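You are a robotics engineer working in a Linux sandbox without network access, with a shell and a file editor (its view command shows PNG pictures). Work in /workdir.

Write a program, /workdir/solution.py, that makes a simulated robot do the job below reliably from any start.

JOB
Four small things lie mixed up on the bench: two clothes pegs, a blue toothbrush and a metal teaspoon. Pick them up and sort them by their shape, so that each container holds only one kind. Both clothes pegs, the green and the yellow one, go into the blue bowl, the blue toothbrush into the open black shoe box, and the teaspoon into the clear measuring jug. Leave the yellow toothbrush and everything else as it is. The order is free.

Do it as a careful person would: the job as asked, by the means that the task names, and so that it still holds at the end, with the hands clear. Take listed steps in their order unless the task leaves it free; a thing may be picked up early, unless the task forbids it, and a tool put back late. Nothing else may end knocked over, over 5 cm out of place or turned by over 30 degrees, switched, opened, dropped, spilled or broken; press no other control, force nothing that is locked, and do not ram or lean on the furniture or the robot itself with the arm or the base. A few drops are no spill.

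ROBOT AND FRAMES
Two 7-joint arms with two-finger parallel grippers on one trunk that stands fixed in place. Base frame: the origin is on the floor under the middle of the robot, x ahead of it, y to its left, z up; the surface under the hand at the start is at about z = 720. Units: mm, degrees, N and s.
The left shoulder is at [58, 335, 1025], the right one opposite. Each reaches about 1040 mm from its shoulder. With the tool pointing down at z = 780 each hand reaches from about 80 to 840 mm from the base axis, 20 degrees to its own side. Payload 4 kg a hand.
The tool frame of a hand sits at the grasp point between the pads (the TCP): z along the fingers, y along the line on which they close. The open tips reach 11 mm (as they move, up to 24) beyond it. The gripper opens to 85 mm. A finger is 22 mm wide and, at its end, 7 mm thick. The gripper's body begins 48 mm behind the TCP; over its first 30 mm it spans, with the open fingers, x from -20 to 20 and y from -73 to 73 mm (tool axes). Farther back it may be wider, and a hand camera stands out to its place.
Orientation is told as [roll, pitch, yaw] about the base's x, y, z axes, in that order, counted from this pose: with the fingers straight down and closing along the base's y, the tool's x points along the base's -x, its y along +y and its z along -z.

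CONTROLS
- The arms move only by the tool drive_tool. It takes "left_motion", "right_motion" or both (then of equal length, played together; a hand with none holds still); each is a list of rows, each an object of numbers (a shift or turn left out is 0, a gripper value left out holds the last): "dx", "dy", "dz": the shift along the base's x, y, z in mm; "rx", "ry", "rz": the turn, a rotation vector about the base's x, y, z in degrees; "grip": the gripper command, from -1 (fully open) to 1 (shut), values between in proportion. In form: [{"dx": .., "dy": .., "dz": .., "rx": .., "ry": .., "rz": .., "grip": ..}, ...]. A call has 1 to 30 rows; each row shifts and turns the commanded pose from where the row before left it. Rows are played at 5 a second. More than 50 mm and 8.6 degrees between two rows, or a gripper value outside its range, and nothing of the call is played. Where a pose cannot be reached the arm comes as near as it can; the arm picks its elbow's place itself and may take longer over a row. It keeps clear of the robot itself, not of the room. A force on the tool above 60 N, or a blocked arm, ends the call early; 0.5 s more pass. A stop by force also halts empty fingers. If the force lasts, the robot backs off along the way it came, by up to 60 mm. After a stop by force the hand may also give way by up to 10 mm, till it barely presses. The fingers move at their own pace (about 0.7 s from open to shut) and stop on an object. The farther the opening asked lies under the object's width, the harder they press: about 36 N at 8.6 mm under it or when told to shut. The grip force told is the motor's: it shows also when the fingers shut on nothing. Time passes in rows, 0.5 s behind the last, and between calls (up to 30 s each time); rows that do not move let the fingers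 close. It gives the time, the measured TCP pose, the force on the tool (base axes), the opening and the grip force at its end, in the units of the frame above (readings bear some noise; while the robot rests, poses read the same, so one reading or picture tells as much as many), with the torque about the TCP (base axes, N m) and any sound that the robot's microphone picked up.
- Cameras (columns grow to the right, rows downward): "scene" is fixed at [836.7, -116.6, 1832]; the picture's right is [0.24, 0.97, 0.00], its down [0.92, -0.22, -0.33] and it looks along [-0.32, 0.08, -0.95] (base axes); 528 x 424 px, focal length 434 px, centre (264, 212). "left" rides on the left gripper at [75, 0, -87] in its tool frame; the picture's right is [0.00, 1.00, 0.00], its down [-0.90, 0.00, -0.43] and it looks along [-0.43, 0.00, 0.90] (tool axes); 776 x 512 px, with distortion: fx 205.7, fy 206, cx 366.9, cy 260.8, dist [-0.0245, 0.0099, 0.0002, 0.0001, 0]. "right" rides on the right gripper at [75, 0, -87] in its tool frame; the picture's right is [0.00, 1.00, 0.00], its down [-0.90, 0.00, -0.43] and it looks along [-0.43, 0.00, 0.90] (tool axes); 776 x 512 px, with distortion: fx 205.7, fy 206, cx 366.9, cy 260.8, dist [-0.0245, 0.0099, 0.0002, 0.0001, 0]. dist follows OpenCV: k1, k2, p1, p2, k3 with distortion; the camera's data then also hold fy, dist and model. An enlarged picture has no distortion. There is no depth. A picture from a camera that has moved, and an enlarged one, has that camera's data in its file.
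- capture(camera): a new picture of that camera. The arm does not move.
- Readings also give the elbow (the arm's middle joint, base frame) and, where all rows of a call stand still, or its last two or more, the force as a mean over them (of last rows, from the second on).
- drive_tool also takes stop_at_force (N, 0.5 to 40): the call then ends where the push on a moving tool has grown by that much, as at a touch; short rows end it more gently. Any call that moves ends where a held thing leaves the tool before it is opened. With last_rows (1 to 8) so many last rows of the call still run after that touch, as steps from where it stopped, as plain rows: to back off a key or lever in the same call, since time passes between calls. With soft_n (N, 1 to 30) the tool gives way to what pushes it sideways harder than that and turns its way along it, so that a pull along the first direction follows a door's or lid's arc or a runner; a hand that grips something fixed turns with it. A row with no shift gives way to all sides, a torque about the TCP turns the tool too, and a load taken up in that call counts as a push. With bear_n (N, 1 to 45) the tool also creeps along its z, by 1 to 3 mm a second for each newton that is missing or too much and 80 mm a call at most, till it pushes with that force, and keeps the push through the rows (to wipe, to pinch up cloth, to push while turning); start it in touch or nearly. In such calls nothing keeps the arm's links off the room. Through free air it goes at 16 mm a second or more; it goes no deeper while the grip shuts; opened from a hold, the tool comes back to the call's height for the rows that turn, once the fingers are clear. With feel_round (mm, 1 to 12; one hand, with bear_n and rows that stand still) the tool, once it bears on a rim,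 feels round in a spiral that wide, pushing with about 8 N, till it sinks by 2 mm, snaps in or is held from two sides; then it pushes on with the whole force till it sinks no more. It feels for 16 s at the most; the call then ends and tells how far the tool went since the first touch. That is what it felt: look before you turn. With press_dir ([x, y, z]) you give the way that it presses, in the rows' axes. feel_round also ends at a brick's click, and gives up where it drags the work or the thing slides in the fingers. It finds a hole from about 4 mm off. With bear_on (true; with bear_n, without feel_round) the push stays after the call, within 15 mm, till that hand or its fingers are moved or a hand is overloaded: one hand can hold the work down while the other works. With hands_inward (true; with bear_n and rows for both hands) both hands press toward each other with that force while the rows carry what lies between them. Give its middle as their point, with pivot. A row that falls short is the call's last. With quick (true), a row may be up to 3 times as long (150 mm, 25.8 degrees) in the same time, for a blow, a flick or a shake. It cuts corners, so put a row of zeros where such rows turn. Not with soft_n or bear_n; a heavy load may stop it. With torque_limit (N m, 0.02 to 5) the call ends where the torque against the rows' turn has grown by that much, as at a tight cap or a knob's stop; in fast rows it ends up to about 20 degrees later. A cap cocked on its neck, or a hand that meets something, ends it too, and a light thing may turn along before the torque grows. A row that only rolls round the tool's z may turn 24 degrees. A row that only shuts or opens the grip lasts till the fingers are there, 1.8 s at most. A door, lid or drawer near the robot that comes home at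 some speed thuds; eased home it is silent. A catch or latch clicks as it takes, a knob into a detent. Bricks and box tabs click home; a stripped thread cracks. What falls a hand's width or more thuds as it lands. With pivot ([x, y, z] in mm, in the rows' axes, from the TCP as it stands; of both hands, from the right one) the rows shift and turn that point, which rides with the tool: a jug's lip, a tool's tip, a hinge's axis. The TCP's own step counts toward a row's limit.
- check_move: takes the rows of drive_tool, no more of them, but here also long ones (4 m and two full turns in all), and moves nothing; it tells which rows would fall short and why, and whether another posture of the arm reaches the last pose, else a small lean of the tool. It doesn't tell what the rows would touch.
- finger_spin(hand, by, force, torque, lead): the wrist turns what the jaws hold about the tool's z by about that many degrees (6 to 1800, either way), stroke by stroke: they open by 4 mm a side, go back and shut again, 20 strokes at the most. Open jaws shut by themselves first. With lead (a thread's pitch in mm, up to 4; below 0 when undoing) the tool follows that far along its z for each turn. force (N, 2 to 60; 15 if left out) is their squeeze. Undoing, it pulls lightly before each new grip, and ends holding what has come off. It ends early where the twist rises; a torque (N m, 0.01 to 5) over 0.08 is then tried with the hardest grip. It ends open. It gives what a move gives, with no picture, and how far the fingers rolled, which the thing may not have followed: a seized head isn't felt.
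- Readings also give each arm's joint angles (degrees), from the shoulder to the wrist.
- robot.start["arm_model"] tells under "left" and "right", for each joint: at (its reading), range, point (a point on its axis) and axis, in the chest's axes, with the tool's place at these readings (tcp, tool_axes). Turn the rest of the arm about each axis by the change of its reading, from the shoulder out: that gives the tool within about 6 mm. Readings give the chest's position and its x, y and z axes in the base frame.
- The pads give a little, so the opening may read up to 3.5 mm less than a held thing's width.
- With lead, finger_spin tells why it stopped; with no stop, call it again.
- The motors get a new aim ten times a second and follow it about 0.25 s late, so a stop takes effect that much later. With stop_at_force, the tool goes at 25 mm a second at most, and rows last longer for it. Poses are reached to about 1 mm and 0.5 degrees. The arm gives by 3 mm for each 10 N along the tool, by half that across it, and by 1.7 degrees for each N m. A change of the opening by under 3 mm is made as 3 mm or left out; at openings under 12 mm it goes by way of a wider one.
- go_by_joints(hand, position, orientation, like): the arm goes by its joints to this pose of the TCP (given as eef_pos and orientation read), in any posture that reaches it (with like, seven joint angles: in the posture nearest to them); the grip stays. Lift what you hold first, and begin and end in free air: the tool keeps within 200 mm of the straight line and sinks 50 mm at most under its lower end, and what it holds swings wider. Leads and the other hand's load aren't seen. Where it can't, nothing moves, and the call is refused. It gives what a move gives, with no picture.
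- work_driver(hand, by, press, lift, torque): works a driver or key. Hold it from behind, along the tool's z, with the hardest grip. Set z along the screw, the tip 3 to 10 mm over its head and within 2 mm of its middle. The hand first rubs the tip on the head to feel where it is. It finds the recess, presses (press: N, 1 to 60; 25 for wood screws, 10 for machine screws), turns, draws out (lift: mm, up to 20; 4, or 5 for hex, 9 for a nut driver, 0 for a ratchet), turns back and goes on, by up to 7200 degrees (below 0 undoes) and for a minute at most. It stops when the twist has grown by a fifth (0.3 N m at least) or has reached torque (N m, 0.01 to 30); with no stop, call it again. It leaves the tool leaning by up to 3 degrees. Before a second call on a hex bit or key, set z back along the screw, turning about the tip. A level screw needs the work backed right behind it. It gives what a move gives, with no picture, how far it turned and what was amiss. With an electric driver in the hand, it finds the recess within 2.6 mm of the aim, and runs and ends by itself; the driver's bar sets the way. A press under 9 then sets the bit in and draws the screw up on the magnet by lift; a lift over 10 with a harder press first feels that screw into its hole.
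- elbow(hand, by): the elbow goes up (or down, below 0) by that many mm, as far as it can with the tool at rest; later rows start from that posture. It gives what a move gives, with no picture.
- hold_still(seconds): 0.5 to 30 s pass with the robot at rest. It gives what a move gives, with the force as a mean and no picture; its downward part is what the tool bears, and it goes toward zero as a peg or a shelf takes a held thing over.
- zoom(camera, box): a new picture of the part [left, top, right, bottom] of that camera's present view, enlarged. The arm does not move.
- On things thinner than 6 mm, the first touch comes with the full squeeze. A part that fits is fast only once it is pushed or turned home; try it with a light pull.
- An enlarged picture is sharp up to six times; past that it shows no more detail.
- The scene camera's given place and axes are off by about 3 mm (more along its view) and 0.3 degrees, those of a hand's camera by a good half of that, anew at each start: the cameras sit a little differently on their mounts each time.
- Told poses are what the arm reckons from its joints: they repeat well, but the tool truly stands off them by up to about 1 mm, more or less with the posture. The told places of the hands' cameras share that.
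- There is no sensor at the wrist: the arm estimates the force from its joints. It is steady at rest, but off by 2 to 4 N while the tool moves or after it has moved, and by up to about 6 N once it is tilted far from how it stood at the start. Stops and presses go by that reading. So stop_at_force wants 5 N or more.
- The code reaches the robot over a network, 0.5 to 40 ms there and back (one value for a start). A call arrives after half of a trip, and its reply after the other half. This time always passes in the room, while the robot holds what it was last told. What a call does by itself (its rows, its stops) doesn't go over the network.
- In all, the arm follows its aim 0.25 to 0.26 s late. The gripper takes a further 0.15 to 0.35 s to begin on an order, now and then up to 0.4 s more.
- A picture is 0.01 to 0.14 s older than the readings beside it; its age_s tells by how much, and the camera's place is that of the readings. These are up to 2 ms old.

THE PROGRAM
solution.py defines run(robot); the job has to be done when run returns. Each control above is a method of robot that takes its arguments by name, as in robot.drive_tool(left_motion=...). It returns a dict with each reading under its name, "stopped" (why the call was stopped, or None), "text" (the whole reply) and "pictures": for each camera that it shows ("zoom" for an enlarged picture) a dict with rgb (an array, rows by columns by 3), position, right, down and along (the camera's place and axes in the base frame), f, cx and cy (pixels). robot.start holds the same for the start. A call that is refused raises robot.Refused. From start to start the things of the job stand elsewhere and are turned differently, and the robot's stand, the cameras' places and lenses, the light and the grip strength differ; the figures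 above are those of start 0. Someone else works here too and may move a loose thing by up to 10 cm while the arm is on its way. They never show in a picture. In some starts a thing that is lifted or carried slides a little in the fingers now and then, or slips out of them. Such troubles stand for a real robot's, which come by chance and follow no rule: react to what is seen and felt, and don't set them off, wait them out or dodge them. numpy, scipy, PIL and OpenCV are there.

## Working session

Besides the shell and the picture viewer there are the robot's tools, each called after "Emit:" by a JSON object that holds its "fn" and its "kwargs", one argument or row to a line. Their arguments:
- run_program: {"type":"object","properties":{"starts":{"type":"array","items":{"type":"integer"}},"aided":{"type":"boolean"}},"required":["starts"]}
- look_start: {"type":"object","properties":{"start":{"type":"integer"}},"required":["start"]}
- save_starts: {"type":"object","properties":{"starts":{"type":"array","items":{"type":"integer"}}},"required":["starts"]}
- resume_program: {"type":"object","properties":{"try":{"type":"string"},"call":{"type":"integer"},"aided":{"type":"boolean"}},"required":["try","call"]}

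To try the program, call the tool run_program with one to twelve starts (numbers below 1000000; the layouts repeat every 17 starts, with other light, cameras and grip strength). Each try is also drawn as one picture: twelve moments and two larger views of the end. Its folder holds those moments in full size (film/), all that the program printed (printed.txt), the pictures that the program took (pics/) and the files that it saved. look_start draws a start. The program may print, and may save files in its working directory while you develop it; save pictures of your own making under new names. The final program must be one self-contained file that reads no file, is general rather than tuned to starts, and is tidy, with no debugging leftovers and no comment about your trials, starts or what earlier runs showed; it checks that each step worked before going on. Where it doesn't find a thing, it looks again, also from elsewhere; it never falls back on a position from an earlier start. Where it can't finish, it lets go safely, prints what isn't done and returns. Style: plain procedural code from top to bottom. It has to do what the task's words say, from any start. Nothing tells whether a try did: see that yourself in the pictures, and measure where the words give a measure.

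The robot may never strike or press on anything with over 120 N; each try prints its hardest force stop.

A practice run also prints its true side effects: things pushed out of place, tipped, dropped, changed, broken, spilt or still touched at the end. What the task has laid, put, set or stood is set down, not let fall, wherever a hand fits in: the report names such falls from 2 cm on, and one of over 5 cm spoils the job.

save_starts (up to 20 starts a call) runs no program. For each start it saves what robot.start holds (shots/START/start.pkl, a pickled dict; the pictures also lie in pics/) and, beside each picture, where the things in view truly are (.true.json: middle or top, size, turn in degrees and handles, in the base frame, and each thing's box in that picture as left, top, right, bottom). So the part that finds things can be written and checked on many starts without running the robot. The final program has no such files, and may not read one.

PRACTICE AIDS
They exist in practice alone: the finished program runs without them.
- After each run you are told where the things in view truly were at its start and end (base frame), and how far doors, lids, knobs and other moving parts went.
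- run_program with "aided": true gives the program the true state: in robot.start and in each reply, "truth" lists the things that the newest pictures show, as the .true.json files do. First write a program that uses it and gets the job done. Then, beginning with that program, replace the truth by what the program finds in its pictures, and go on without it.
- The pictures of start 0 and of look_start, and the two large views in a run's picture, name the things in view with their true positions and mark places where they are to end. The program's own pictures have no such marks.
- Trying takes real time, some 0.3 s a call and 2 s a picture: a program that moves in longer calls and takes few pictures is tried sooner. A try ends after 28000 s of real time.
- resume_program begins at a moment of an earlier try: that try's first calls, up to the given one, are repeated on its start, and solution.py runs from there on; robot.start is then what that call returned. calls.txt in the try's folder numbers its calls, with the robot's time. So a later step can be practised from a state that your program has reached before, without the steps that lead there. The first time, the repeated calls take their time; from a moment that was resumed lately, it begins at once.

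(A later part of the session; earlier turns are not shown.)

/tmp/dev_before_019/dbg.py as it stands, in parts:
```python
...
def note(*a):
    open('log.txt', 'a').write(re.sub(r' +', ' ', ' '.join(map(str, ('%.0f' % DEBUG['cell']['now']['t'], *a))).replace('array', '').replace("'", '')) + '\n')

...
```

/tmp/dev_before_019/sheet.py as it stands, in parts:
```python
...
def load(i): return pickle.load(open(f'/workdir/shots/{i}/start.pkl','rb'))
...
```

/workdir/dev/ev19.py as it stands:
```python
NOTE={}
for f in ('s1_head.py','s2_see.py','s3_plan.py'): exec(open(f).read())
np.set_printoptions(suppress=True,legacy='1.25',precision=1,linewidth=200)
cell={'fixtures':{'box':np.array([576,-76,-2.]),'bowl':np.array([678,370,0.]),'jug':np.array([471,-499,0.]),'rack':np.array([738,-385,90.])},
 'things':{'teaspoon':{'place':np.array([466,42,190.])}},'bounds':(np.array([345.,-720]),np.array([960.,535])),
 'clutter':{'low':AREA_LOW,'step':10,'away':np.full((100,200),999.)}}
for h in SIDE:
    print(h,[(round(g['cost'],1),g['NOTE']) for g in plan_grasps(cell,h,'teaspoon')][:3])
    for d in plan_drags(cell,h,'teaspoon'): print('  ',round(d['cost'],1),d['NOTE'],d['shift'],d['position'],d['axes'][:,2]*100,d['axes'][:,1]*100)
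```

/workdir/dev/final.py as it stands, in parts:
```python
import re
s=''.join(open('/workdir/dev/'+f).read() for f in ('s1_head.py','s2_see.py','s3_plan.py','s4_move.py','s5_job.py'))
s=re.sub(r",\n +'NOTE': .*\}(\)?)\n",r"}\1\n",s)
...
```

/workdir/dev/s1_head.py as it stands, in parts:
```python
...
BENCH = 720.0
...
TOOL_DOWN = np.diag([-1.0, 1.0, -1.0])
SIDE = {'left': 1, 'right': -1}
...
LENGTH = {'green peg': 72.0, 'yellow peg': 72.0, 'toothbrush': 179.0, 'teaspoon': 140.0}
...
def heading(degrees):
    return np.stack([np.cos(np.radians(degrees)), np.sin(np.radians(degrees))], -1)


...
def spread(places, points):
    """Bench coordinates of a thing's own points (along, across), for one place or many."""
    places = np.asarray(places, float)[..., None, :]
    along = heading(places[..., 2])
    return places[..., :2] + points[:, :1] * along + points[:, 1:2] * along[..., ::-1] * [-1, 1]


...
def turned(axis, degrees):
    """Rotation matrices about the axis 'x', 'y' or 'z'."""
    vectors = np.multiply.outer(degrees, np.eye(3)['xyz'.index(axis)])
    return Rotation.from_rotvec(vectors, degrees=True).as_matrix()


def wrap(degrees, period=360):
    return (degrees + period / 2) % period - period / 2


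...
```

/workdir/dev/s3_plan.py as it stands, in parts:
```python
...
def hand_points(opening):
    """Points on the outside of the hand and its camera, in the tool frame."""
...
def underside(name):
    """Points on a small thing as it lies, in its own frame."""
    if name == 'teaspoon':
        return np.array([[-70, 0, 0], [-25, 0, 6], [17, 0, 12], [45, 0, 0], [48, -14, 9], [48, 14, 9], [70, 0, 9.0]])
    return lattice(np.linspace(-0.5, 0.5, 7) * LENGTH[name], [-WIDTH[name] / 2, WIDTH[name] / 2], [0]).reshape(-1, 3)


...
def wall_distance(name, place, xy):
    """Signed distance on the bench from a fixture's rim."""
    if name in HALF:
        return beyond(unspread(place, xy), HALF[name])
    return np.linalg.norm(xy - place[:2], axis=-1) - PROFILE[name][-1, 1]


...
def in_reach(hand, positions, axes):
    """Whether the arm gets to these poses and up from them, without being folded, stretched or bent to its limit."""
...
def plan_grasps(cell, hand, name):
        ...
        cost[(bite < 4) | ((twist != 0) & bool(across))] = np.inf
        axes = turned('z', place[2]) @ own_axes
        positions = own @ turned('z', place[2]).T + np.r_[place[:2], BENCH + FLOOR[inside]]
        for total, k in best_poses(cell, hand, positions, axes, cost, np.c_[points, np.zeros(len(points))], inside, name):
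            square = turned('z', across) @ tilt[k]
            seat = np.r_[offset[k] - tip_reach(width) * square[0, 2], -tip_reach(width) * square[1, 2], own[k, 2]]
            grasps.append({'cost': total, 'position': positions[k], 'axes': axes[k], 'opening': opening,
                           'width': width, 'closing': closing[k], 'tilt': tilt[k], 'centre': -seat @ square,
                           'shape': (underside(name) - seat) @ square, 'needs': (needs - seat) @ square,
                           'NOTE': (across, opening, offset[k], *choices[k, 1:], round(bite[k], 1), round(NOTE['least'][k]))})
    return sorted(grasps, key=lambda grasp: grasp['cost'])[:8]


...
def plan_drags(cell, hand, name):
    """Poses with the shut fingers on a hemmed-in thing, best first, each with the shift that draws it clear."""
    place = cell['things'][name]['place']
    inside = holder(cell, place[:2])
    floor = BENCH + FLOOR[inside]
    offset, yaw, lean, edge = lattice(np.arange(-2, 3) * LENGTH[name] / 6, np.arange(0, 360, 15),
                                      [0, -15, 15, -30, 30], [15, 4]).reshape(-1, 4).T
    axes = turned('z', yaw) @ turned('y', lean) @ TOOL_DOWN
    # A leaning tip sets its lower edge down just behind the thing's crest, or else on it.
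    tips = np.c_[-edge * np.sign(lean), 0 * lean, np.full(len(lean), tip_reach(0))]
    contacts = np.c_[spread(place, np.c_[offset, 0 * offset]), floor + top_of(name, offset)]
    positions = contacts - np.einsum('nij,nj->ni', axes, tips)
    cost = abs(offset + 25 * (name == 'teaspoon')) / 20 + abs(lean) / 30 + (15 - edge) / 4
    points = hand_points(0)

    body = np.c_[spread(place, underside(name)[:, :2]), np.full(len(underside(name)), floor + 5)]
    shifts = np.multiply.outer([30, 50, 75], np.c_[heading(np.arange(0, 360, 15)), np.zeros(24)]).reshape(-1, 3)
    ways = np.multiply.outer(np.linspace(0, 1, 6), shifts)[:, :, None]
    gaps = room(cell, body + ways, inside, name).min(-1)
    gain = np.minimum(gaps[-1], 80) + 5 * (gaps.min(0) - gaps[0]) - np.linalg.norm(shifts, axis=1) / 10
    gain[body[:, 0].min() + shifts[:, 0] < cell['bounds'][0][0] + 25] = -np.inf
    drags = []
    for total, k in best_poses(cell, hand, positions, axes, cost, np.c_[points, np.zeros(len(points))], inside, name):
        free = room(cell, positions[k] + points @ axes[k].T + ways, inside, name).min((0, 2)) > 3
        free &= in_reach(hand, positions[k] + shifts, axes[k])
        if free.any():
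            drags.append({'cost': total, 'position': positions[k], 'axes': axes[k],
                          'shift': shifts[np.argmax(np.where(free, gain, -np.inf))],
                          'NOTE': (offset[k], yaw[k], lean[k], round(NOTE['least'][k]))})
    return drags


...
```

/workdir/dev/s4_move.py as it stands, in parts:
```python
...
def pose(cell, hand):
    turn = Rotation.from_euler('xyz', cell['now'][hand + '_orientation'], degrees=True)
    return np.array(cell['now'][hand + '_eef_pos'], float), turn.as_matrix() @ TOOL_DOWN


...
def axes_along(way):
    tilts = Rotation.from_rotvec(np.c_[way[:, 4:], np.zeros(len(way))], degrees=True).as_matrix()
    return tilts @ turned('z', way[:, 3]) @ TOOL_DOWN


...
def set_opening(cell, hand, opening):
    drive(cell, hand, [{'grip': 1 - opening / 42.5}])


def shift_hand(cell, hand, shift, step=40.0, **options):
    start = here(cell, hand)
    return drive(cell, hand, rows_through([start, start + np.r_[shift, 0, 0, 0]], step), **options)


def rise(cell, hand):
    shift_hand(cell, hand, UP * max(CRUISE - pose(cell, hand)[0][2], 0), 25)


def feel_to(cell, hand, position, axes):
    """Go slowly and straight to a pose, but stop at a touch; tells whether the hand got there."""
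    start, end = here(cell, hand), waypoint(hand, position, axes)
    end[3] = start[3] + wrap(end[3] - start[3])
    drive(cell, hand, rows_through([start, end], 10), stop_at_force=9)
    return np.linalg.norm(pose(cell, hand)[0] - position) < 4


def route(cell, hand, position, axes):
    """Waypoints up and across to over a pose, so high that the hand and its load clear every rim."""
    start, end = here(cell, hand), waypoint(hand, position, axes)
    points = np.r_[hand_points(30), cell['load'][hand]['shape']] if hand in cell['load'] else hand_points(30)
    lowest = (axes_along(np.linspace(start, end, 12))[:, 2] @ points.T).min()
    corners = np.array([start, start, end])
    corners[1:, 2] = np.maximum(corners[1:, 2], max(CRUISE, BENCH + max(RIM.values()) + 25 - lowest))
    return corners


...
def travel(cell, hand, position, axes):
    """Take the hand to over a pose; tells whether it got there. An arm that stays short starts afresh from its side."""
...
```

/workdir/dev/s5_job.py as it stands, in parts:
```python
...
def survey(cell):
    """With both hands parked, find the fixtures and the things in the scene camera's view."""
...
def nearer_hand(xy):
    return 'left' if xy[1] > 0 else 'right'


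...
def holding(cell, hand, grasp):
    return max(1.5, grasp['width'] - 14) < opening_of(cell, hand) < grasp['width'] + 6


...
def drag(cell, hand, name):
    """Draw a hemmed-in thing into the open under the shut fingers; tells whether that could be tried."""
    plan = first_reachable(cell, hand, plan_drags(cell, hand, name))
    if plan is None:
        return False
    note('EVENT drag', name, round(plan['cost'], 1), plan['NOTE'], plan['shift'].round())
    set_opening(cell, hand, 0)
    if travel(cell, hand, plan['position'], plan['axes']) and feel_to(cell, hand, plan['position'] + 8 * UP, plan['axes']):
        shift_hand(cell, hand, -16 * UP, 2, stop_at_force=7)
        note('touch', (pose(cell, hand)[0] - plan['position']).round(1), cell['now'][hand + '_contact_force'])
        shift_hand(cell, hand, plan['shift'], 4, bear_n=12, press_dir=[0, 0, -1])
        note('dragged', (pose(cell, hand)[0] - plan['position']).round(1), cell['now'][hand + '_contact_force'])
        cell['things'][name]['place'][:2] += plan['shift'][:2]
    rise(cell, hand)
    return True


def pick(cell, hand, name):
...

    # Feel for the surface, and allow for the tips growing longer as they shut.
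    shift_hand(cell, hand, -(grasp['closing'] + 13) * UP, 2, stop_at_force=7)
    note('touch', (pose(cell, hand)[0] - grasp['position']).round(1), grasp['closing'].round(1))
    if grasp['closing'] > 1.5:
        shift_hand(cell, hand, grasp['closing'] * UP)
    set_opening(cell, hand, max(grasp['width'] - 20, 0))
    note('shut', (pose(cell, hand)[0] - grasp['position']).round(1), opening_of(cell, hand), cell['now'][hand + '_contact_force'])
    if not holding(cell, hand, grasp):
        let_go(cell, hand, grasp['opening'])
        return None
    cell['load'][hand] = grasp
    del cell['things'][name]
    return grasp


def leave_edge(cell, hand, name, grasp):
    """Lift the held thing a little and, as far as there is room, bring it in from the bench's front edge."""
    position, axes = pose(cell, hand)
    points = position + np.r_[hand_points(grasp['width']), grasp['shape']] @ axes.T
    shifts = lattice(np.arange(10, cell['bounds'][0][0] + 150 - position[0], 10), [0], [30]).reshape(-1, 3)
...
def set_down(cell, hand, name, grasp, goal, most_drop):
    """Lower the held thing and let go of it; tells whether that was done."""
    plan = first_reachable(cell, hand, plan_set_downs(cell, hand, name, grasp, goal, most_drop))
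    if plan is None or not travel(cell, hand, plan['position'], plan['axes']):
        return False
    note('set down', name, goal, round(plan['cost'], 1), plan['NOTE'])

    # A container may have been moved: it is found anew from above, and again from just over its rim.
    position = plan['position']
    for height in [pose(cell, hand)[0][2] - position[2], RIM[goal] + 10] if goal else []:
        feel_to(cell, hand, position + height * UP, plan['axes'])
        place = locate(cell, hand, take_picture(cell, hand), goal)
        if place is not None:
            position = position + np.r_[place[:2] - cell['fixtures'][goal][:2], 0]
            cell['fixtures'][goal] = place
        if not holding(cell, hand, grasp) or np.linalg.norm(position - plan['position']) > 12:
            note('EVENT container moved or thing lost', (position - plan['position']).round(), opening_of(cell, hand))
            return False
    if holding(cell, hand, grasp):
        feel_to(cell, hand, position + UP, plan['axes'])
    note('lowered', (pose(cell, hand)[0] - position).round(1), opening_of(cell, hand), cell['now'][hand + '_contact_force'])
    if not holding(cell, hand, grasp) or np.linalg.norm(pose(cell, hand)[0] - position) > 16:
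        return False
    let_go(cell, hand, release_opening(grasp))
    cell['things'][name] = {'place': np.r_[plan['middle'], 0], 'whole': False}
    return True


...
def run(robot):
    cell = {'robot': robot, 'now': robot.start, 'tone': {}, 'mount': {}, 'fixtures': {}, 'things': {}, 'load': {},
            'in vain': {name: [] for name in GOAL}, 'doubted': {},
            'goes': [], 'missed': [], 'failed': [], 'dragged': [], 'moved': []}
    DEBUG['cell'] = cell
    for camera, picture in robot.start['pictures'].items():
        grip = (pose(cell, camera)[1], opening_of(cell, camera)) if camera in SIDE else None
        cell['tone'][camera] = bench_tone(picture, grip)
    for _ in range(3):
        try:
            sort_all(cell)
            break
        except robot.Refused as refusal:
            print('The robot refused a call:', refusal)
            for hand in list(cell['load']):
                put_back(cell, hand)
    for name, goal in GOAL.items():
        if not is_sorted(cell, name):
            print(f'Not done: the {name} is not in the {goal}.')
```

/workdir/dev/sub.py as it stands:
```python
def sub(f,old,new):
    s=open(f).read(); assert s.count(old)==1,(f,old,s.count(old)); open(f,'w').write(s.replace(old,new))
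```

Emit:
{"fn": "run_program", "kwargs": {
  "starts": [2012,2018,2021],
  "aided": true
}}

```text
start 2012: the program ran to its end; ended at 76 s after 38 calls; force stops 0; side effects: none; picture: runs/036_start2012/film.png
truly, at the start (base frame, mm): clothes peg middle [430.0, 225.0, 725.0], turned 2.0 degrees; rinsing bowl middle [545.0, 470.0, 762.0], turned 178.0 degrees; clothes peg middle [655.0, 168.0, 725.0], turned -20.0 degrees; spare toothbrush middle [360.0, 19.0, 728.0], turned 78.0 degrees; shoe box middle [670.0, 10.0, 778.0], turned 0.0 degrees; teaspoon middle [422.0, -5.0, 727.0], turned -85.0 degrees; measuring jug middle [397.0, -186.0, 792.0], turned -4.0 degrees; peg arm middle [437.0, 219.0, 725.0], turned to -0.0 degrees (shut 0.0, open 13.0)
truly, at the end (base frame, mm): clothes peg middle [430.0, 225.0, 725.0], turned 2.0 degrees; rinsing bowl middle [545.0, 470.0, 762.0], turned 178.0 degrees; clothes peg middle [655.0, 168.0, 725.0], turned -20.0 degrees; spare toothbrush middle [715.0, -16.0, 732.0], turned 150.0 degrees; shoe box middle [641.0, 19.0, 778.0], turned 0.0 degrees; teaspoon middle [422.0, -5.0, 727.0], turned -85.0 degrees; measuring jug middle [397.0, -186.0, 792.0], turned -4.0 degrees
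truly, parts that move: peg arm turns from 0 (shut) to 13 (open) degrees: -0 at the start, -0 to -0 on the way, -0 at the end; peg arm turns from 0 (shut) to 13 (open) degrees: -0 at the start, -0 to -0 on the way, -0 at the end; peg arm turns from 0 (shut) to 13 (open) degrees: -0 at the start, -0 to -0 on the way, -0 at the end
travel True 137.02535608318405 [{'name': 'spare toothbrush', 'centre': [684.0, 9.0, 983.0], 'size': [179.0, 14.0, 16.0], 'yaw': 158.0, 'tilt': 87, 'foot_top_z': [893.0, 1073.0]}]
[669.1  11.3 923.7] 14.0 [{'name': 'spare toothbrush', 'centre': [683.0, 8.0, 868.0], 'size': [179.0, 14.0, 16.0], 'yaw': 158.0, 'tilt': 86, 'foot_top_z': [778.0, 958.0]}]
t: 69.5
left_eef_pos: [299.6, 429.3, 1128.8]
left_orientation: [-0.2, -0.1, 64.8]
left_contact_force: [0.2, -1.2, -1.0]
left_mean force: [0.16, -1.14, -1.01]
left_wrist_torque: [-0.03, 0.14, 0.09]
lef
t: 71.8
left_eef_pos: [299.7, 429.3, 1128.8]
left_orientation: [-0.2, -0.1, 64.8]
left_contact_force: [0.0, -1.1, -1.0]
left_wrist_torque: [-0.03, 0.15, 0.09]
left_gripper_width: 85.0
left_finger_forc
[{'name': 'spare toothbrush', 'centre': [715.0, -16.0, 732.0], 'size': [179.0, 14.0, 16.0], 'yaw': 150.0, 'tilt': 1, 'foot_top_z': [722.0, 741.0]}]
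Not done: the green peg is not in the bowl.
Not done: the yellow peg is not in the bowl.
Not done: the teaspoon is not in the jug.

start 2018: the program ran to its end; ended at 68 s after 36 calls; force stops 0; side effects: none; picture: runs/036_start2018/film.png
truly, at the start (base frame, mm): clothes peg middle [591.0, 204.0, 725.0], turned -162.0 degrees; rinsing bowl middle [412.0, 371.0, 762.0], turned -85.0 degrees; clothes peg middle [589.0, 128.0, 725.0], turned 144.0 degrees; spare toothbrush middle [362.0, -32.0, 728.0], turned 71.0 degrees; shoe box middle [670.0, -40.0, 778.0], turned 0.0 degrees; teaspoon middle [453.0, -106.0, 727.0], turned 82.0 degrees; measuring jug middle [389.0, -509.0, 792.0], turned -122.0 degrees; wire drying stand middle [688.0, -385.0, 784.0], turned -90.0 degrees
truly, at the end (base frame, mm): clothes peg middle [591.0, 204.0, 725.0], turned -162.0 degrees; rinsing bowl middle [412.0, 371.0, 762.0], turned -85.0 degrees; clothes peg middle [589.0, 128.0, 725.0], turned 144.0 degrees; spare toothbrush middle [739.0, -68.0, 732.0], turned 155.0 degrees; shoe box middle [670.0, -40.0, 778.0], turned 0.0 degrees; teaspoon middle [453.0, -106.0, 727.0], turned 82.0 degrees; measuring jug middle [389.0, -509.0, 792.0], turned -122.0 degrees
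truly, parts that move: peg arm turns from 0 (shut) to 13 (open) degrees: -0 at the start, -0 to -0 on the way, -0 at the end; peg arm turns from 0 (shut) to 13 (open) degrees: -0 at the start, -0 to -0 on the way, -0 at the end
travel True 116.33705043469455 [{'name': 'spare toothbrush', 'centre': [678.0, -41.0, 980.0], 'size': [179.0, 14.0, 16.0], 'yaw': 127.0, 'tilt': 86, 'foot_top_z': [890.0, 1071.0]}]
[667.4 -41.4 896.5] 12.0 [{'name': 'spare toothbrush', 'centre': [678.0, -42.0, 814.0], 'size': [179.0, 14.0, 16.0], 'yaw': 138.0, 'tilt': 85, 'foot_top_z': [724.0, 904.0]}]
t: 61.8
left_eef_pos: [299.6, 429.8, 1129.8]
left_orientation: [0.1, 0.0, 65.0]
left_contact_force: [1.8, -0.9, -0.1]
left_mean force: [1.8, -0.99, -0.1]
left_wrist_torque: [0.09, 0.26, -0.09]
left_gr
t: 64.2
left_eef_pos: [299.6, 429.8, 1129.9]
left_orientation: [0.1, 0.0, 65.0]
left_contact_force: [2.0, -1.2, 0.4]
left_wrist_torque: [0.14, 0.28, -0.04]
left_gripper_width: 85.2
left_finger_force: 
[{'name': 'spare toothbrush', 'centre': [739.0, -68.0, 732.0], 'size': [179.0, 14.0, 16.0], 'yaw': 155.0, 'tilt': 1, 'foot_top_z': [722.0, 741.0]}]
Not done: the green peg is not in the bowl.
Not done: the yellow peg is not in the bowl.
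Not done: the teaspoon is not in the jug.

start 2021: the program ran to its end; ended at 72 s after 37 calls; force stops 0; side effects: none; picture: runs/036_start2021/film.png
truly, at the start (base frame, mm): clothes peg middle [547.0, 58.0, 725.0], turned 142.0 degrees; rinsing bowl middle [408.0, 328.0, 762.0], turned -32.0 degrees; clothes peg middle [380.0, 115.0, 725.0], turned -115.0 degrees; spare toothbrush middle [320.0, 27.0, 728.0], turned 88.0 degrees; shoe box middle [670.0, -90.0, 778.0], turned 0.0 degrees; teaspoon middle [402.0, -139.0, 727.0], turned -14.0 degrees; measuring jug middle [438.0, -515.0, 792.0], turned -109.0 degrees; peg arm middle [371.0, 111.0, 725.0], turned to -0.0 degrees (shut 0.0, open 13.0); peg arm middle [545.0, 68.0, 725.0], turned to -0.0 degrees (shut 0.0, open 13.0)
truly, at the end (base frame, mm): clothes peg middle [547.0, 58.0, 725.0], turned 142.0 degrees; rinsing bowl middle [408.0, 328.0, 762.0], turned -32.0 degrees; clothes peg middle [380.0, 115.0, 725.0], turned -115.0 degrees; spare toothbrush middle [739.0, -140.0, 732.0], turned 155.0 degrees; shoe box middle [670.0, -90.0, 778.0], turned 0.0 degrees; teaspoon middle [402.0, -139.0, 727.0], turned -14.0 degrees; measuring jug middle [438.0, -515.0, 792.0], turned -109.0 degrees
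truly, parts that move: peg arm turns from 0 (shut) to 13 (open) degrees: -0 at the start, -0 to -0 on the way, -0 at the end; peg arm turns from 0 (shut) to 13 (open) degrees: -0 at the start, -0 to -0 on the way, -0 at the end; peg arm turns from 0 (shut) to 13 (open) degrees: -0 at the start, -0 to -0 on the way, -0 at the end
travel True 104.90005569962811 [{'name': 'spare toothbrush', 'centre': [671.0, -102.0, 977.0], 'size': [179.0, 14.0, 16.0], 'yaw': 144.0, 'tilt': 87, 'foot_top_z': [887.0, 1067.0]}]
[660.8 -97.2 900. ] 11.7 [{'name': 'spare toothbrush', 'centre': [670.0, -103.0, 814.0], 'size': [179.0, 14.0, 16.0], 'yaw': 150.0, 'tilt': 86, 'foot_top_z': [724.0, 904.0]}]
t: 66.1
left_eef_pos: [299.5, 430.6, 1130.1]
left_orientation: [-0.1, 0.2, 65.1]
left_contact_force: [-0.3, 0.3, 1.0]
left_mean force: [-0.17, 0.09, 0.92]
left_wrist_torque: [0.08, 0.16, 0.03]
left_gr
t: 68.3
left_eef_pos: [299.5, 430.5, 1130.1]
left_orientation: [-0.1, 0.2, 65.1]
left_contact_force: [0.2, 0.2, 1.0]
left_wrist_torque: [0.08, 0.22, -0.02]
left_gripper_width: 85.1
left_finger_force: 
[{'name': 'spare toothbrush', 'centre': [739.0, -140.0, 732.0], 'size': [179.0, 14.0, 16.0], 'yaw': 155.0, 'tilt': 1, 'foot_top_z': [722.0, 741.0]}]
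Not done: the green peg is not in the bowl.
Not done: the yellow peg is not in the bowl.
Not done: the teaspoon is not in the jug.
```

```bash
cd /workdir/dev; for f in e4.py e5.py e6.py; do echo "== $f"; cat $f; done; python3 ev19.py
```

```text
== e4.py
import pickle
def run(robot):
    S['robot']=robot; S['r']=robot.start; out=[]
    print(robot.start['arm_model']['left'])
    rng=np.random.default_rng(1)
    h='left'
    R=attitude(45); move(h,[480,200,930],R,w=20)
    a=split(h,*pose(h),S['r'][h+'_joint angles'][6])
    for i in range(900):
        p=np.array([rng.uniform(250,780),rng.uniform(-450,520),rng.choice([744,744,820])])
        l=rng.choice([0,15,25,35,50])*d2(rng.uniform(0,360)); R=attitude(rng.uniform(0,360),l)
        w=p-310*R[:,2]
        if np.linalg.norm(w-[58,335,1025])>790: continue
        b=split(h,p,R); hov=b.copy(); hov[2]=930
        rows=[]
        for u0,v0,n in((a,hov,14),(hov,b,2)):
            for k in range(n):
                u,v=u0+(v0-u0)*k/n,u0+(v0-u0)*(k+1)/n
                rv=Rotation.from_matrix(attitude(v[3],v[4:])@attitude(u[3],u[4:]).T).as_rotvec(degrees=True)
                rows.append(dict(zip(['dx','dy','dz','rx','ry','rz'],map(float,np.r_[(v-u)[:3],rv]))))
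        try: r=robot.check_move(left_motion=rows); t=r['text']
        except robot.Refused as e: t='REFUSED '+str(e)
        out.append((b,t))
    print({k:v for k,v in r.items() if k!='text'})
    pickle.dump(out,open('reach.pkl','wb'))
== e5.py


def true_place(robot, key):
    t = [t for t in robot.capture(camera='scene')['truth'] if t['name'] == key]
    return np.r_[t[0]['centre'][:2], t[0]['yaw']], t[0]

def run(robot):
    cell = {'robot': robot, 'now': robot.start, 'load': {}}
    DEBUG['cell'] = cell
    for hand in SIDE: park(cell, hand)
    hand = 'right'
    set_opening(cell, hand, 0)
    home = None
    V = [(-46.7, 30, 15, 0), (-46.7, 15, 15, 0), (-46.7, 30, 4, 0), (-23, 30, 15, 0), (-23, 30, 4, 0), (0, 30, 15, 0), (0, 30, 4, 0),
         (47, 30, 11, 0), (47, 15, 11, 0), (47, 30, 15, 0), (-46.7, 30, 15, -4), (-23, 30, 15, -4), (-23, 30, 15, 4), (-46.7, 30, 19, 0), (-23, 30, 20, 0), (0, 30, 22, 0)]
    for offset, lean, edge, err in V:
        place, t = true_place(robot, 'teaspoon')
        if home is None: home = place[:2].copy()
        contact = spread(place, np.array([[offset, 0.]]))[0]
        n = heading(place[2] + 90)
        if n @ (home + [-10, -40] - contact) < 0: n = -n
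        best = None
        for yaw, l in ((bearing(n), lean), (bearing(n) + 180, -lean)):
            axes = turned('z', yaw) @ turned('y', l) @ TOOL_DOWN
            tip = np.array([-edge * np.sign(l), 0, tip_reach(0)])
            pos = np.r_[contact + err * n, BENCH + top_of('teaspoon', offset)] - axes @ tip
            roll = abs(wrap(np.subtract(*wrist_roll(hand, pos, axes))))
            if best is None or roll < best[0]: best = roll, pos, axes
        _, pos, axes = best
        ok = travel(cell, hand, pos, axes) and feel_to(cell, hand, pos + 8 * UP, axes)
        shift_hand(cell, hand, -16 * UP, 2, stop_at_force=7)
        touch = pose(cell, hand)[0] - pos
        robot.capture(camera=hand)
        shift_hand(cell, hand, np.r_[40 * n, 0], 4, bear_n=12, press_dir=[0, 0, -1])
        end = pose(cell, hand)[0] - pos
        robot.capture(camera=hand)
        rise(cell, hand)
        travel(cell, hand, np.array([300, -200, 1000.]), turned('z', -65) @ TOOL_DOWN)
        after, t2 = true_place(robot, 'teaspoon')
        print((offset, lean, edge, err), ok, 'zaxis.n', round(axes[:2, 2] @ n, 2), 'touch', touch.round(1), 'end', end.round(1), 'moved', ((spread(after, np.array([[offset, 0.], [0, 0]])) - spread(place, np.array([[offset, 0.], [0, 0]]))) @ n).round(0), 'turn', wrap(after[2] - place[2]), t2['tilt'])
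== e6.py


def true_place(robot, key):
    t = [t for t in robot.capture(camera='scene')['truth'] if t['name'] == key]
    t.sort(key=lambda t: t['centre'][1])
    return np.r_[t[0]['centre'][:2], t[0]['yaw']], t[0]

def run(robot):
    cell = {'robot': robot, 'now': robot.start, 'load': {}}
    DEBUG['cell'] = cell
    for hand in SIDE: park(cell, hand)
    hand = 'right'
    set_opening(cell, hand, 0)
    home = None
    V = [(name, 0, lean, edge, 0) for name in ('toothbrush', 'green peg') for lean, edge in ((0, 0), (15, 4), (30, 4), (15, 11), (30, 11), (30, 15), (15, 15), (30, 8), (40, 11))]
    V += [('teaspoon', 47, 30, 11, 5), ('teaspoon', 47, 30, 11, -5), ('teaspoon', 47, 22, 11, 0), ('teaspoon', 47, 40, 11, 0), ('teaspoon', 0, 30, 11, 0), ('teaspoon', 0, 0, 0, 0)]
    last = None
    for name, offset, lean, edge, err in V:
        if name != last: home = None
        last = name
        key = {'toothbrush': 'spare toothbrush', 'green peg': 'clothes peg', 'teaspoon': 'teaspoon'}[name]
        place, t = true_place(robot, key)
        if home is None: home = place[:2].copy()
        contact = spread(place, np.array([[offset, 0.]]))[0]
        n = heading(place[2] + 90)
        if n @ (home + [-5, -5] - spread(place, np.zeros((1, 2)))[0]) < 0: n = -n
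        best = None
        for yaw, l in ((bearing(n), lean), (bearing(n) + 180, -lean)):
            axes = turned('z', yaw) @ turned('y', l) @ TOOL_DOWN
            tip = np.array([-edge * np.sign(l), 0, tip_reach(0)])
            pos = np.r_[contact + err * n, BENCH + top_of(name, offset)] - axes @ tip
            roll = abs(wrap(np.subtract(*wrist_roll(hand, pos, axes))))
            if best is None or roll < best[0]: best = roll, pos, axes
        _, pos, axes = best
        ok = travel(cell, hand, pos, axes) and feel_to(cell, hand, pos + 8 * UP, axes)
        shift_hand(cell, hand, -16 * UP, 2, stop_at_force=7)
        touch = pose(cell, hand)[0] - pos
        shift_hand(cell, hand, np.r_[30 * n, 0], 4, bear_n=12, press_dir=[0, 0, -1])
        end = pose(cell, hand)[0] - pos
        rise(cell, hand)
        travel(cell, hand, np.array([300, -200, 1000.]), turned('z', -65) @ TOOL_DOWN)
        after, t2 = true_place(robot, key)
        print((name, offset, lean, edge, err), ok, 'zaxis.n', round(axes[:2, 2] @ n, 2), 'touch', touch.round(1), 'end', end.round(1), 'moved', ((spread(after, np.array([[offset, 0.], [0, 0]])) - spread(place, np.array([[offset, 0.], [0, 0]]))) @ n).round(0), 'turn', wrap(after[2] - place[2]), t2['tilt'])
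left []
   5.2 (-46.666666666666664, 90.0, 30.0, 15) [-19.4  72.4   0. ] [512.   58.7 747.8] [ -0.  -50.  -86.6] [-100.    0.    0.]
   5.2 (-46.666666666666664, 270.0, -30.0, 15) [-19.4  72.4   0. ] [512.   58.7 747.8] [ -0.  -50.  -86.6] [100.  -0.   0.]
   5.3 (-46.666666666666664, 90.0, 15.0, 13) [-19.4  72.4   0. ] [512.   52.5 749.2] [ -0.  -25.9 -96.6] [-100.    0.    0.]
   5.5 (-46.666666666666664, 75.0, 30.0, 14) [-19.4  72.4   0. ] [514.2  58.5 747.8] [-12.9 -48.3 -86.6] [-96.6  25.9   0. ]
   5.5 (-46.666666666666664, 255.0, -30.0, 14) [-19.4  72.4   0. ] [514.2  58.5 747.8] [-12.9 -48.3 -86.6] [ 96.6 -25.9   0. ]
   5.5 (-46.666666666666664, 75.0, 15.0, 13) [-19.4  72.4   0. ] [512.6  52.4 749.2] [ -6.7 -25.  -96.6] [-96.6  25.9   0. ]
   5.5 (-46.666666666666664, 105.0, 30.0, 14) [-19.4  72.4   0. ] [509.7  58.5 747.8] [ 12.9 -48.3 -86.6] [-96.6 -25.9   0. ]
   5.7 (-46.666666666666664, 60.0, 30.0, 13) [-19.4  72.4   0. ] [516.3  57.6 747.8] [-25.  -43.3 -86.6] [-86.6  50.    0. ]
right []
   5.5 (-46.666666666666664, 285.0, -30.0, 14) [-26.  15.   0.] [509.7  58.5 747.8] [ 12.9 -48.3 -86.6] [96.6 25.9  0. ]
   5.9 (-46.666666666666664, 300.0, -30.0, 13) [-25.   43.3   0. ] [507.6  57.6 747.8] [ 25.  -43.3 -86.6] [86.6 50.   0. ]
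   6.1 (-46.666666666666664, 270.0, -15.0, 11) [-25.   43.3   0. ] [512.   52.5 749.2] [ -0.  -25.9 -96.6] [100.  -0.   0.]
   6.1 (-46.666666666666664, 120.0, 30.0, 13) [-25.   43.3   0. ] [507.6  57.6 747.8] [ 25.  -43.3 -86.6] [-86.6 -50.    0. ]
   6.2 (-46.666666666666664, 105.0, 30.0, 14) [-26.  15.   0.] [509.7  58.5 747.8] [ 12.9 -48.3 -86.6] [-96.6 -25.9   0. ]
   6.2 (-46.666666666666664, 105.0, 15.0, 12) [-19.4  72.4   0. ] [511.3  52.4 749.2] [  6.7 -25.  -96.6] [-96.6 -25.9   0. ]
   6.2 (-46.666666666666664, 90.0, 15.0, 13) [-25.   43.3   0. ] [512.   52.5 749.2] [ -0.  -25.9 -96.6] [-100.    0.    0.]
   6.8 (-23.333333333333332, 270.0, -15.0, 9) [-19.4  72.4   0. ] [489.   48.5 752.6] [ -0.  -25.9 -96.6] [100.  -0.   0.]
```

```bash
cd /workdir/dev; cp s3_plan.py s3_plan.v3; cp s4_move.py s4_move.v3; cp s5_job.py s5_job.v3; python3 - <<'EOF'
from sub import sub
sub('s3_plan.py', """                                      [0, -15, 15, -30, 30], [15, 4]).reshape(-1, 4).T
""", """                                      [0, -22, 22, -30, 30], [19, 15, 11]).reshape(-1, 4).T
""")
sub('s3_plan.py', """    # A leaning tip sets its lower edge down just behind the thing's crest, or else on it.
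""", """    # A leaning tip sets its lower edge down just behind the thing's crest, or into the spoon's scoop.
""")
sub('s3_plan.py', """    cost = abs(offset + 25 * (name == 'teaspoon')) / 20 + abs(lean) / 30 + (15 - edge) / 4
    points = hand_points(0)
""", """    scoop = (name == 'teaspoon') & (offset > 40)
    cost = np.where(scoop, 0, abs(offset) / 30) + abs(lean) / 30 + abs(edge - np.where(scoop, 11, 17)) / 4
    cost += 4 * ((name == 'teaspoon') & ~scoop & (lean != 0) & (edge < 15))
    for pressed in cell['pressed']:
        cost += 3 * (np.linalg.norm(contacts[:, :2] - pressed, axis=1) < 12)
    points = hand_points(0)
""")
sub('s3_plan.py', """        free &= in_reach(hand, positions[k] + shifts, axes[k])
        if free.any():
            drags.append({'cost': total, 'position': positions[k], 'axes': axes[k],
""", """        free &= in_reach(hand, positions[k] + shifts, axes[k])
        free &= shifts @ -axes[k, :, 2] > 0.5 * np.linalg.norm(shifts, axis=1) * np.sin(np.radians(abs(lean[k]))) - 1
        if free.any():
            drags.append({'cost': total, 'position': positions[k], 'axes': axes[k], 'contact': contacts[k, :2],
""")
sub('s3_plan.py', "'NOTE': (offset[k], yaw[k], lean[k], round(NOTE['least'][k]))", "'NOTE': (round(offset[k]), yaw[k], lean[k], edge[k], round(NOTE['least'][k]))")
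sub('s3_plan.py', """'needs': (needs - seat) @ square,
""", """'needs': (needs - seat) @ square,
                           'early touches': 0, 'hang': 0.0,
""")
sub('s5_job.py', """        cell['things'][name]['place'][:2] += plan['shift'][:2]
""", """        cell['things'][name]['place'][:2] += plan['shift'][:2]
    cell['pressed'].append(plan['contact'])
""")
sub('s5_job.py', "'dragged': [], 'moved': []}", "'dragged': [], 'pressed': [], 'moved': []}")
sub('s5_job.py', """    if not holding(cell, hand, grasp) or np.linalg.norm(pose(cell, hand)[0] - position) > 16:
        return False
    let_go""", """    if not holding(cell, hand, grasp):
        return False

    # A touch that comes early once more is that of a thing which has swung down in the fingers.
    if np.linalg.norm(pose(cell, hand)[0] - position) > 16:
        grasp['early touches'] += 1
        note('EVENT early touch', grasp['early touches'], (pose(cell, hand)[0] - position).round())
        if grasp['early touches'] > 1:
            grasp['hang'] = min(pose(cell, hand)[0][2] - BENCH, LENGTH[name])
        if not grasp['hang'] or goal in ('bowl', 'jug'):
            return False
    let_go""")
sub('s4_move.py', """    points = np.r_[hand_points(30), cell['load'][hand]['shape']] if hand in cell['load'] else hand_points(30)
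    lowest = (axes_along(np.linspace(start, end, 12))[:, 2] @ points.T).min()
""", """    load = cell['load'].get(hand, {'shape': np.zeros((0, 3)), 'hang': 0.0})
    heights = axes_along(np.linspace(start, end, 12))[:, 2] @ np.r_[hand_points(30), load['shape']].T
    lowest = min(heights.min(), -load['hang'])
""")
EOF
sed -i "s/^ 'clutter'/ 'pressed':[],'clutter'/" ev19.py; python3 ev19.py
```

```text
left []
   9.3 (-47, 90.0, 30.0, 15.0, 6) [-19.4  72.4   0. ] [512.   49.2 753.3] [ -0.  -50.  -86.6] [-100.    0.    0.]
   9.3 (-47, 270.0, -30.0, 15.0, 6) [-19.4  72.4   0. ] [512.   49.2 753.3] [ -0.  -50.  -86.6] [100.  -0.   0.]
   9.9 (-47, 60.0, 30.0, 15.0, 5) [-19.4  72.4   0. ] [511.5  49.3 753.3] [-25.  -43.3 -86.6] [-86.6  50.    0. ]
   9.9 (-47, 240.0, -30.0, 15.0, 5) [-19.4  72.4   0. ] [511.5  49.3 753.3] [-25.  -43.3 -86.6] [ 86.6 -50.    0. ]
   10.0 (-47, 75.0, 30.0, 15.0, 5) [-19.4  72.4   0. ] [511.7  49.3 753.3] [-12.9 -48.3 -86.6] [-96.6  25.9   0. ]
   10.0 (-47, 255.0, -30.0, 15.0, 5) [-19.4  72.4   0. ] [511.7  49.3 753.3] [-12.9 -48.3 -86.6] [ 96.6 -25.9   0. ]
   10.1 (-47, 120.0, 30.0, 15.0, 5) [-19.4  72.4   0. ] [512.4  49.3 753.3] [ 25.  -43.3 -86.6] [-86.6 -50.    0. ]
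   10.1 (-47, 105.0, 30.0, 15.0, 5) [-19.4  72.4   0. ] [512.2  49.3 753.3] [ 12.9 -48.3 -86.6] [-96.6 -25.9   0. ]
right []
   10.1 (-47, 300.0, -30.0, 15.0, 5) [-19.4  72.4   0. ] [512.4  49.3 753.3] [ 25.  -43.3 -86.6] [86.6 50.   0. ]
   10.1 (-47, 285.0, -30.0, 15.0, 5) [-26.  15.   0.] [512.2  49.3 753.3] [ 12.9 -48.3 -86.6] [96.6 25.9  0. ]
   10.3 (-47, 120.0, 30.0, 15.0, 5) [-19.4  72.4   0. ] [512.4  49.3 753.3] [ 25.  -43.3 -86.6] [-86.6 -50.    0. ]
   10.7 (-47, 270.0, -22.0, 15.0, 4) [-26.  15.   0.] [512.   45.3 752.9] [ -0.  -37.5 -92.7] [100.  -0.   0.]
   10.8 (-47, 105.0, 30.0, 15.0, 5) [-26.  15.   0.] [512.2  49.3 753.3] [ 12.9 -48.3 -86.6] [-96.6 -25.9   0. ]
   11.6 (-47, 285.0, -22.0, 15.0, 3) [-25.   43.3   0. ] [513.2  45.4 752.9] [  9.7 -36.2 -92.7] [96.6 25.9  0. ]
   11.7 (-47, 90.0, 22.0, 15.0, 4) [-26.  15.   0.] [512.   45.3 752.9] [ -0.  -37.5 -92.7] [-100.    0.    0.]
   12.0 (-47, 285.0, -30.0, 11.0, 8) [-26.  15.   0.] [511.3  52.6 751.3] [ 12.9 -48.3 -86.6] [96.6 25.9  0. ]
```

```bash
cd /workdir/dev; cat > e9.py <<'EOF'


# ---- development only: slide the box against a thing first, to exercise the drags
import time as _time
_rng = np.random.default_rng(int(_time.time() * 1000) % 2 ** 31)
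_sort_all, _unfinished = sort_all, unfinished
_target = []
MOST_GOES = 7
def unfinished(cell):
    return [n for n in _unfinished(cell) if n in _target]
def sort_all(cell):
    survey(cell)
    box = cell['fixtures']['box']
    name = TARGET
    _target.append(name)
    place = cell['things'][name]['place']
    body = spread(place, underside(name)[:, :2])
    way = (place[:2] - box[:2]) / np.linalg.norm(place[:2] - box[:2])
    gap = _rng.uniform(-25, 10)
    for d in range(0, 400, 2):
        if wall_distance('box', box + np.r_[d * way, 0], body).min() < gap: break
    hand = nearer_hand(box)
    front = heading(wrap(box[2], 180))
    pos = np.r_[box[:2] - front * 153, BENCH + 112]
    axes = turned('z', wrap(box[2], 180) + 90 * SIDE[hand]) @ TOOL_DOWN
    set_opening(cell, hand, 40); travel(cell, hand, pos, axes); feel_to(cell, hand, pos, axes); set_opening(cell, hand, 0)
    shift_hand(cell, hand, np.r_[d * way, 0], 10); set_opening(cell, hand, 40); rise(cell, hand)
    note('EVENT box slid', d, round(gap))
    cell['fixtures'].clear(); cell['things'].clear()
    survey(cell)
    note('EVENT gap', name in cell['things'] and wall_distance('box', cell['fixtures']['box'], spread(cell['things'][name]['place'], underside(name)[:, :2])).round())
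    _sort_all(cell)
EOF
(cat s1_head.py dbg.py s2_see.py s3_plan.py s4_move.py s5_job.py e9.py; echo "TARGET = 'teaspoon'") > ../solution.py; python3 -m py_compile ../solution.py
```

```text
(no output)
```

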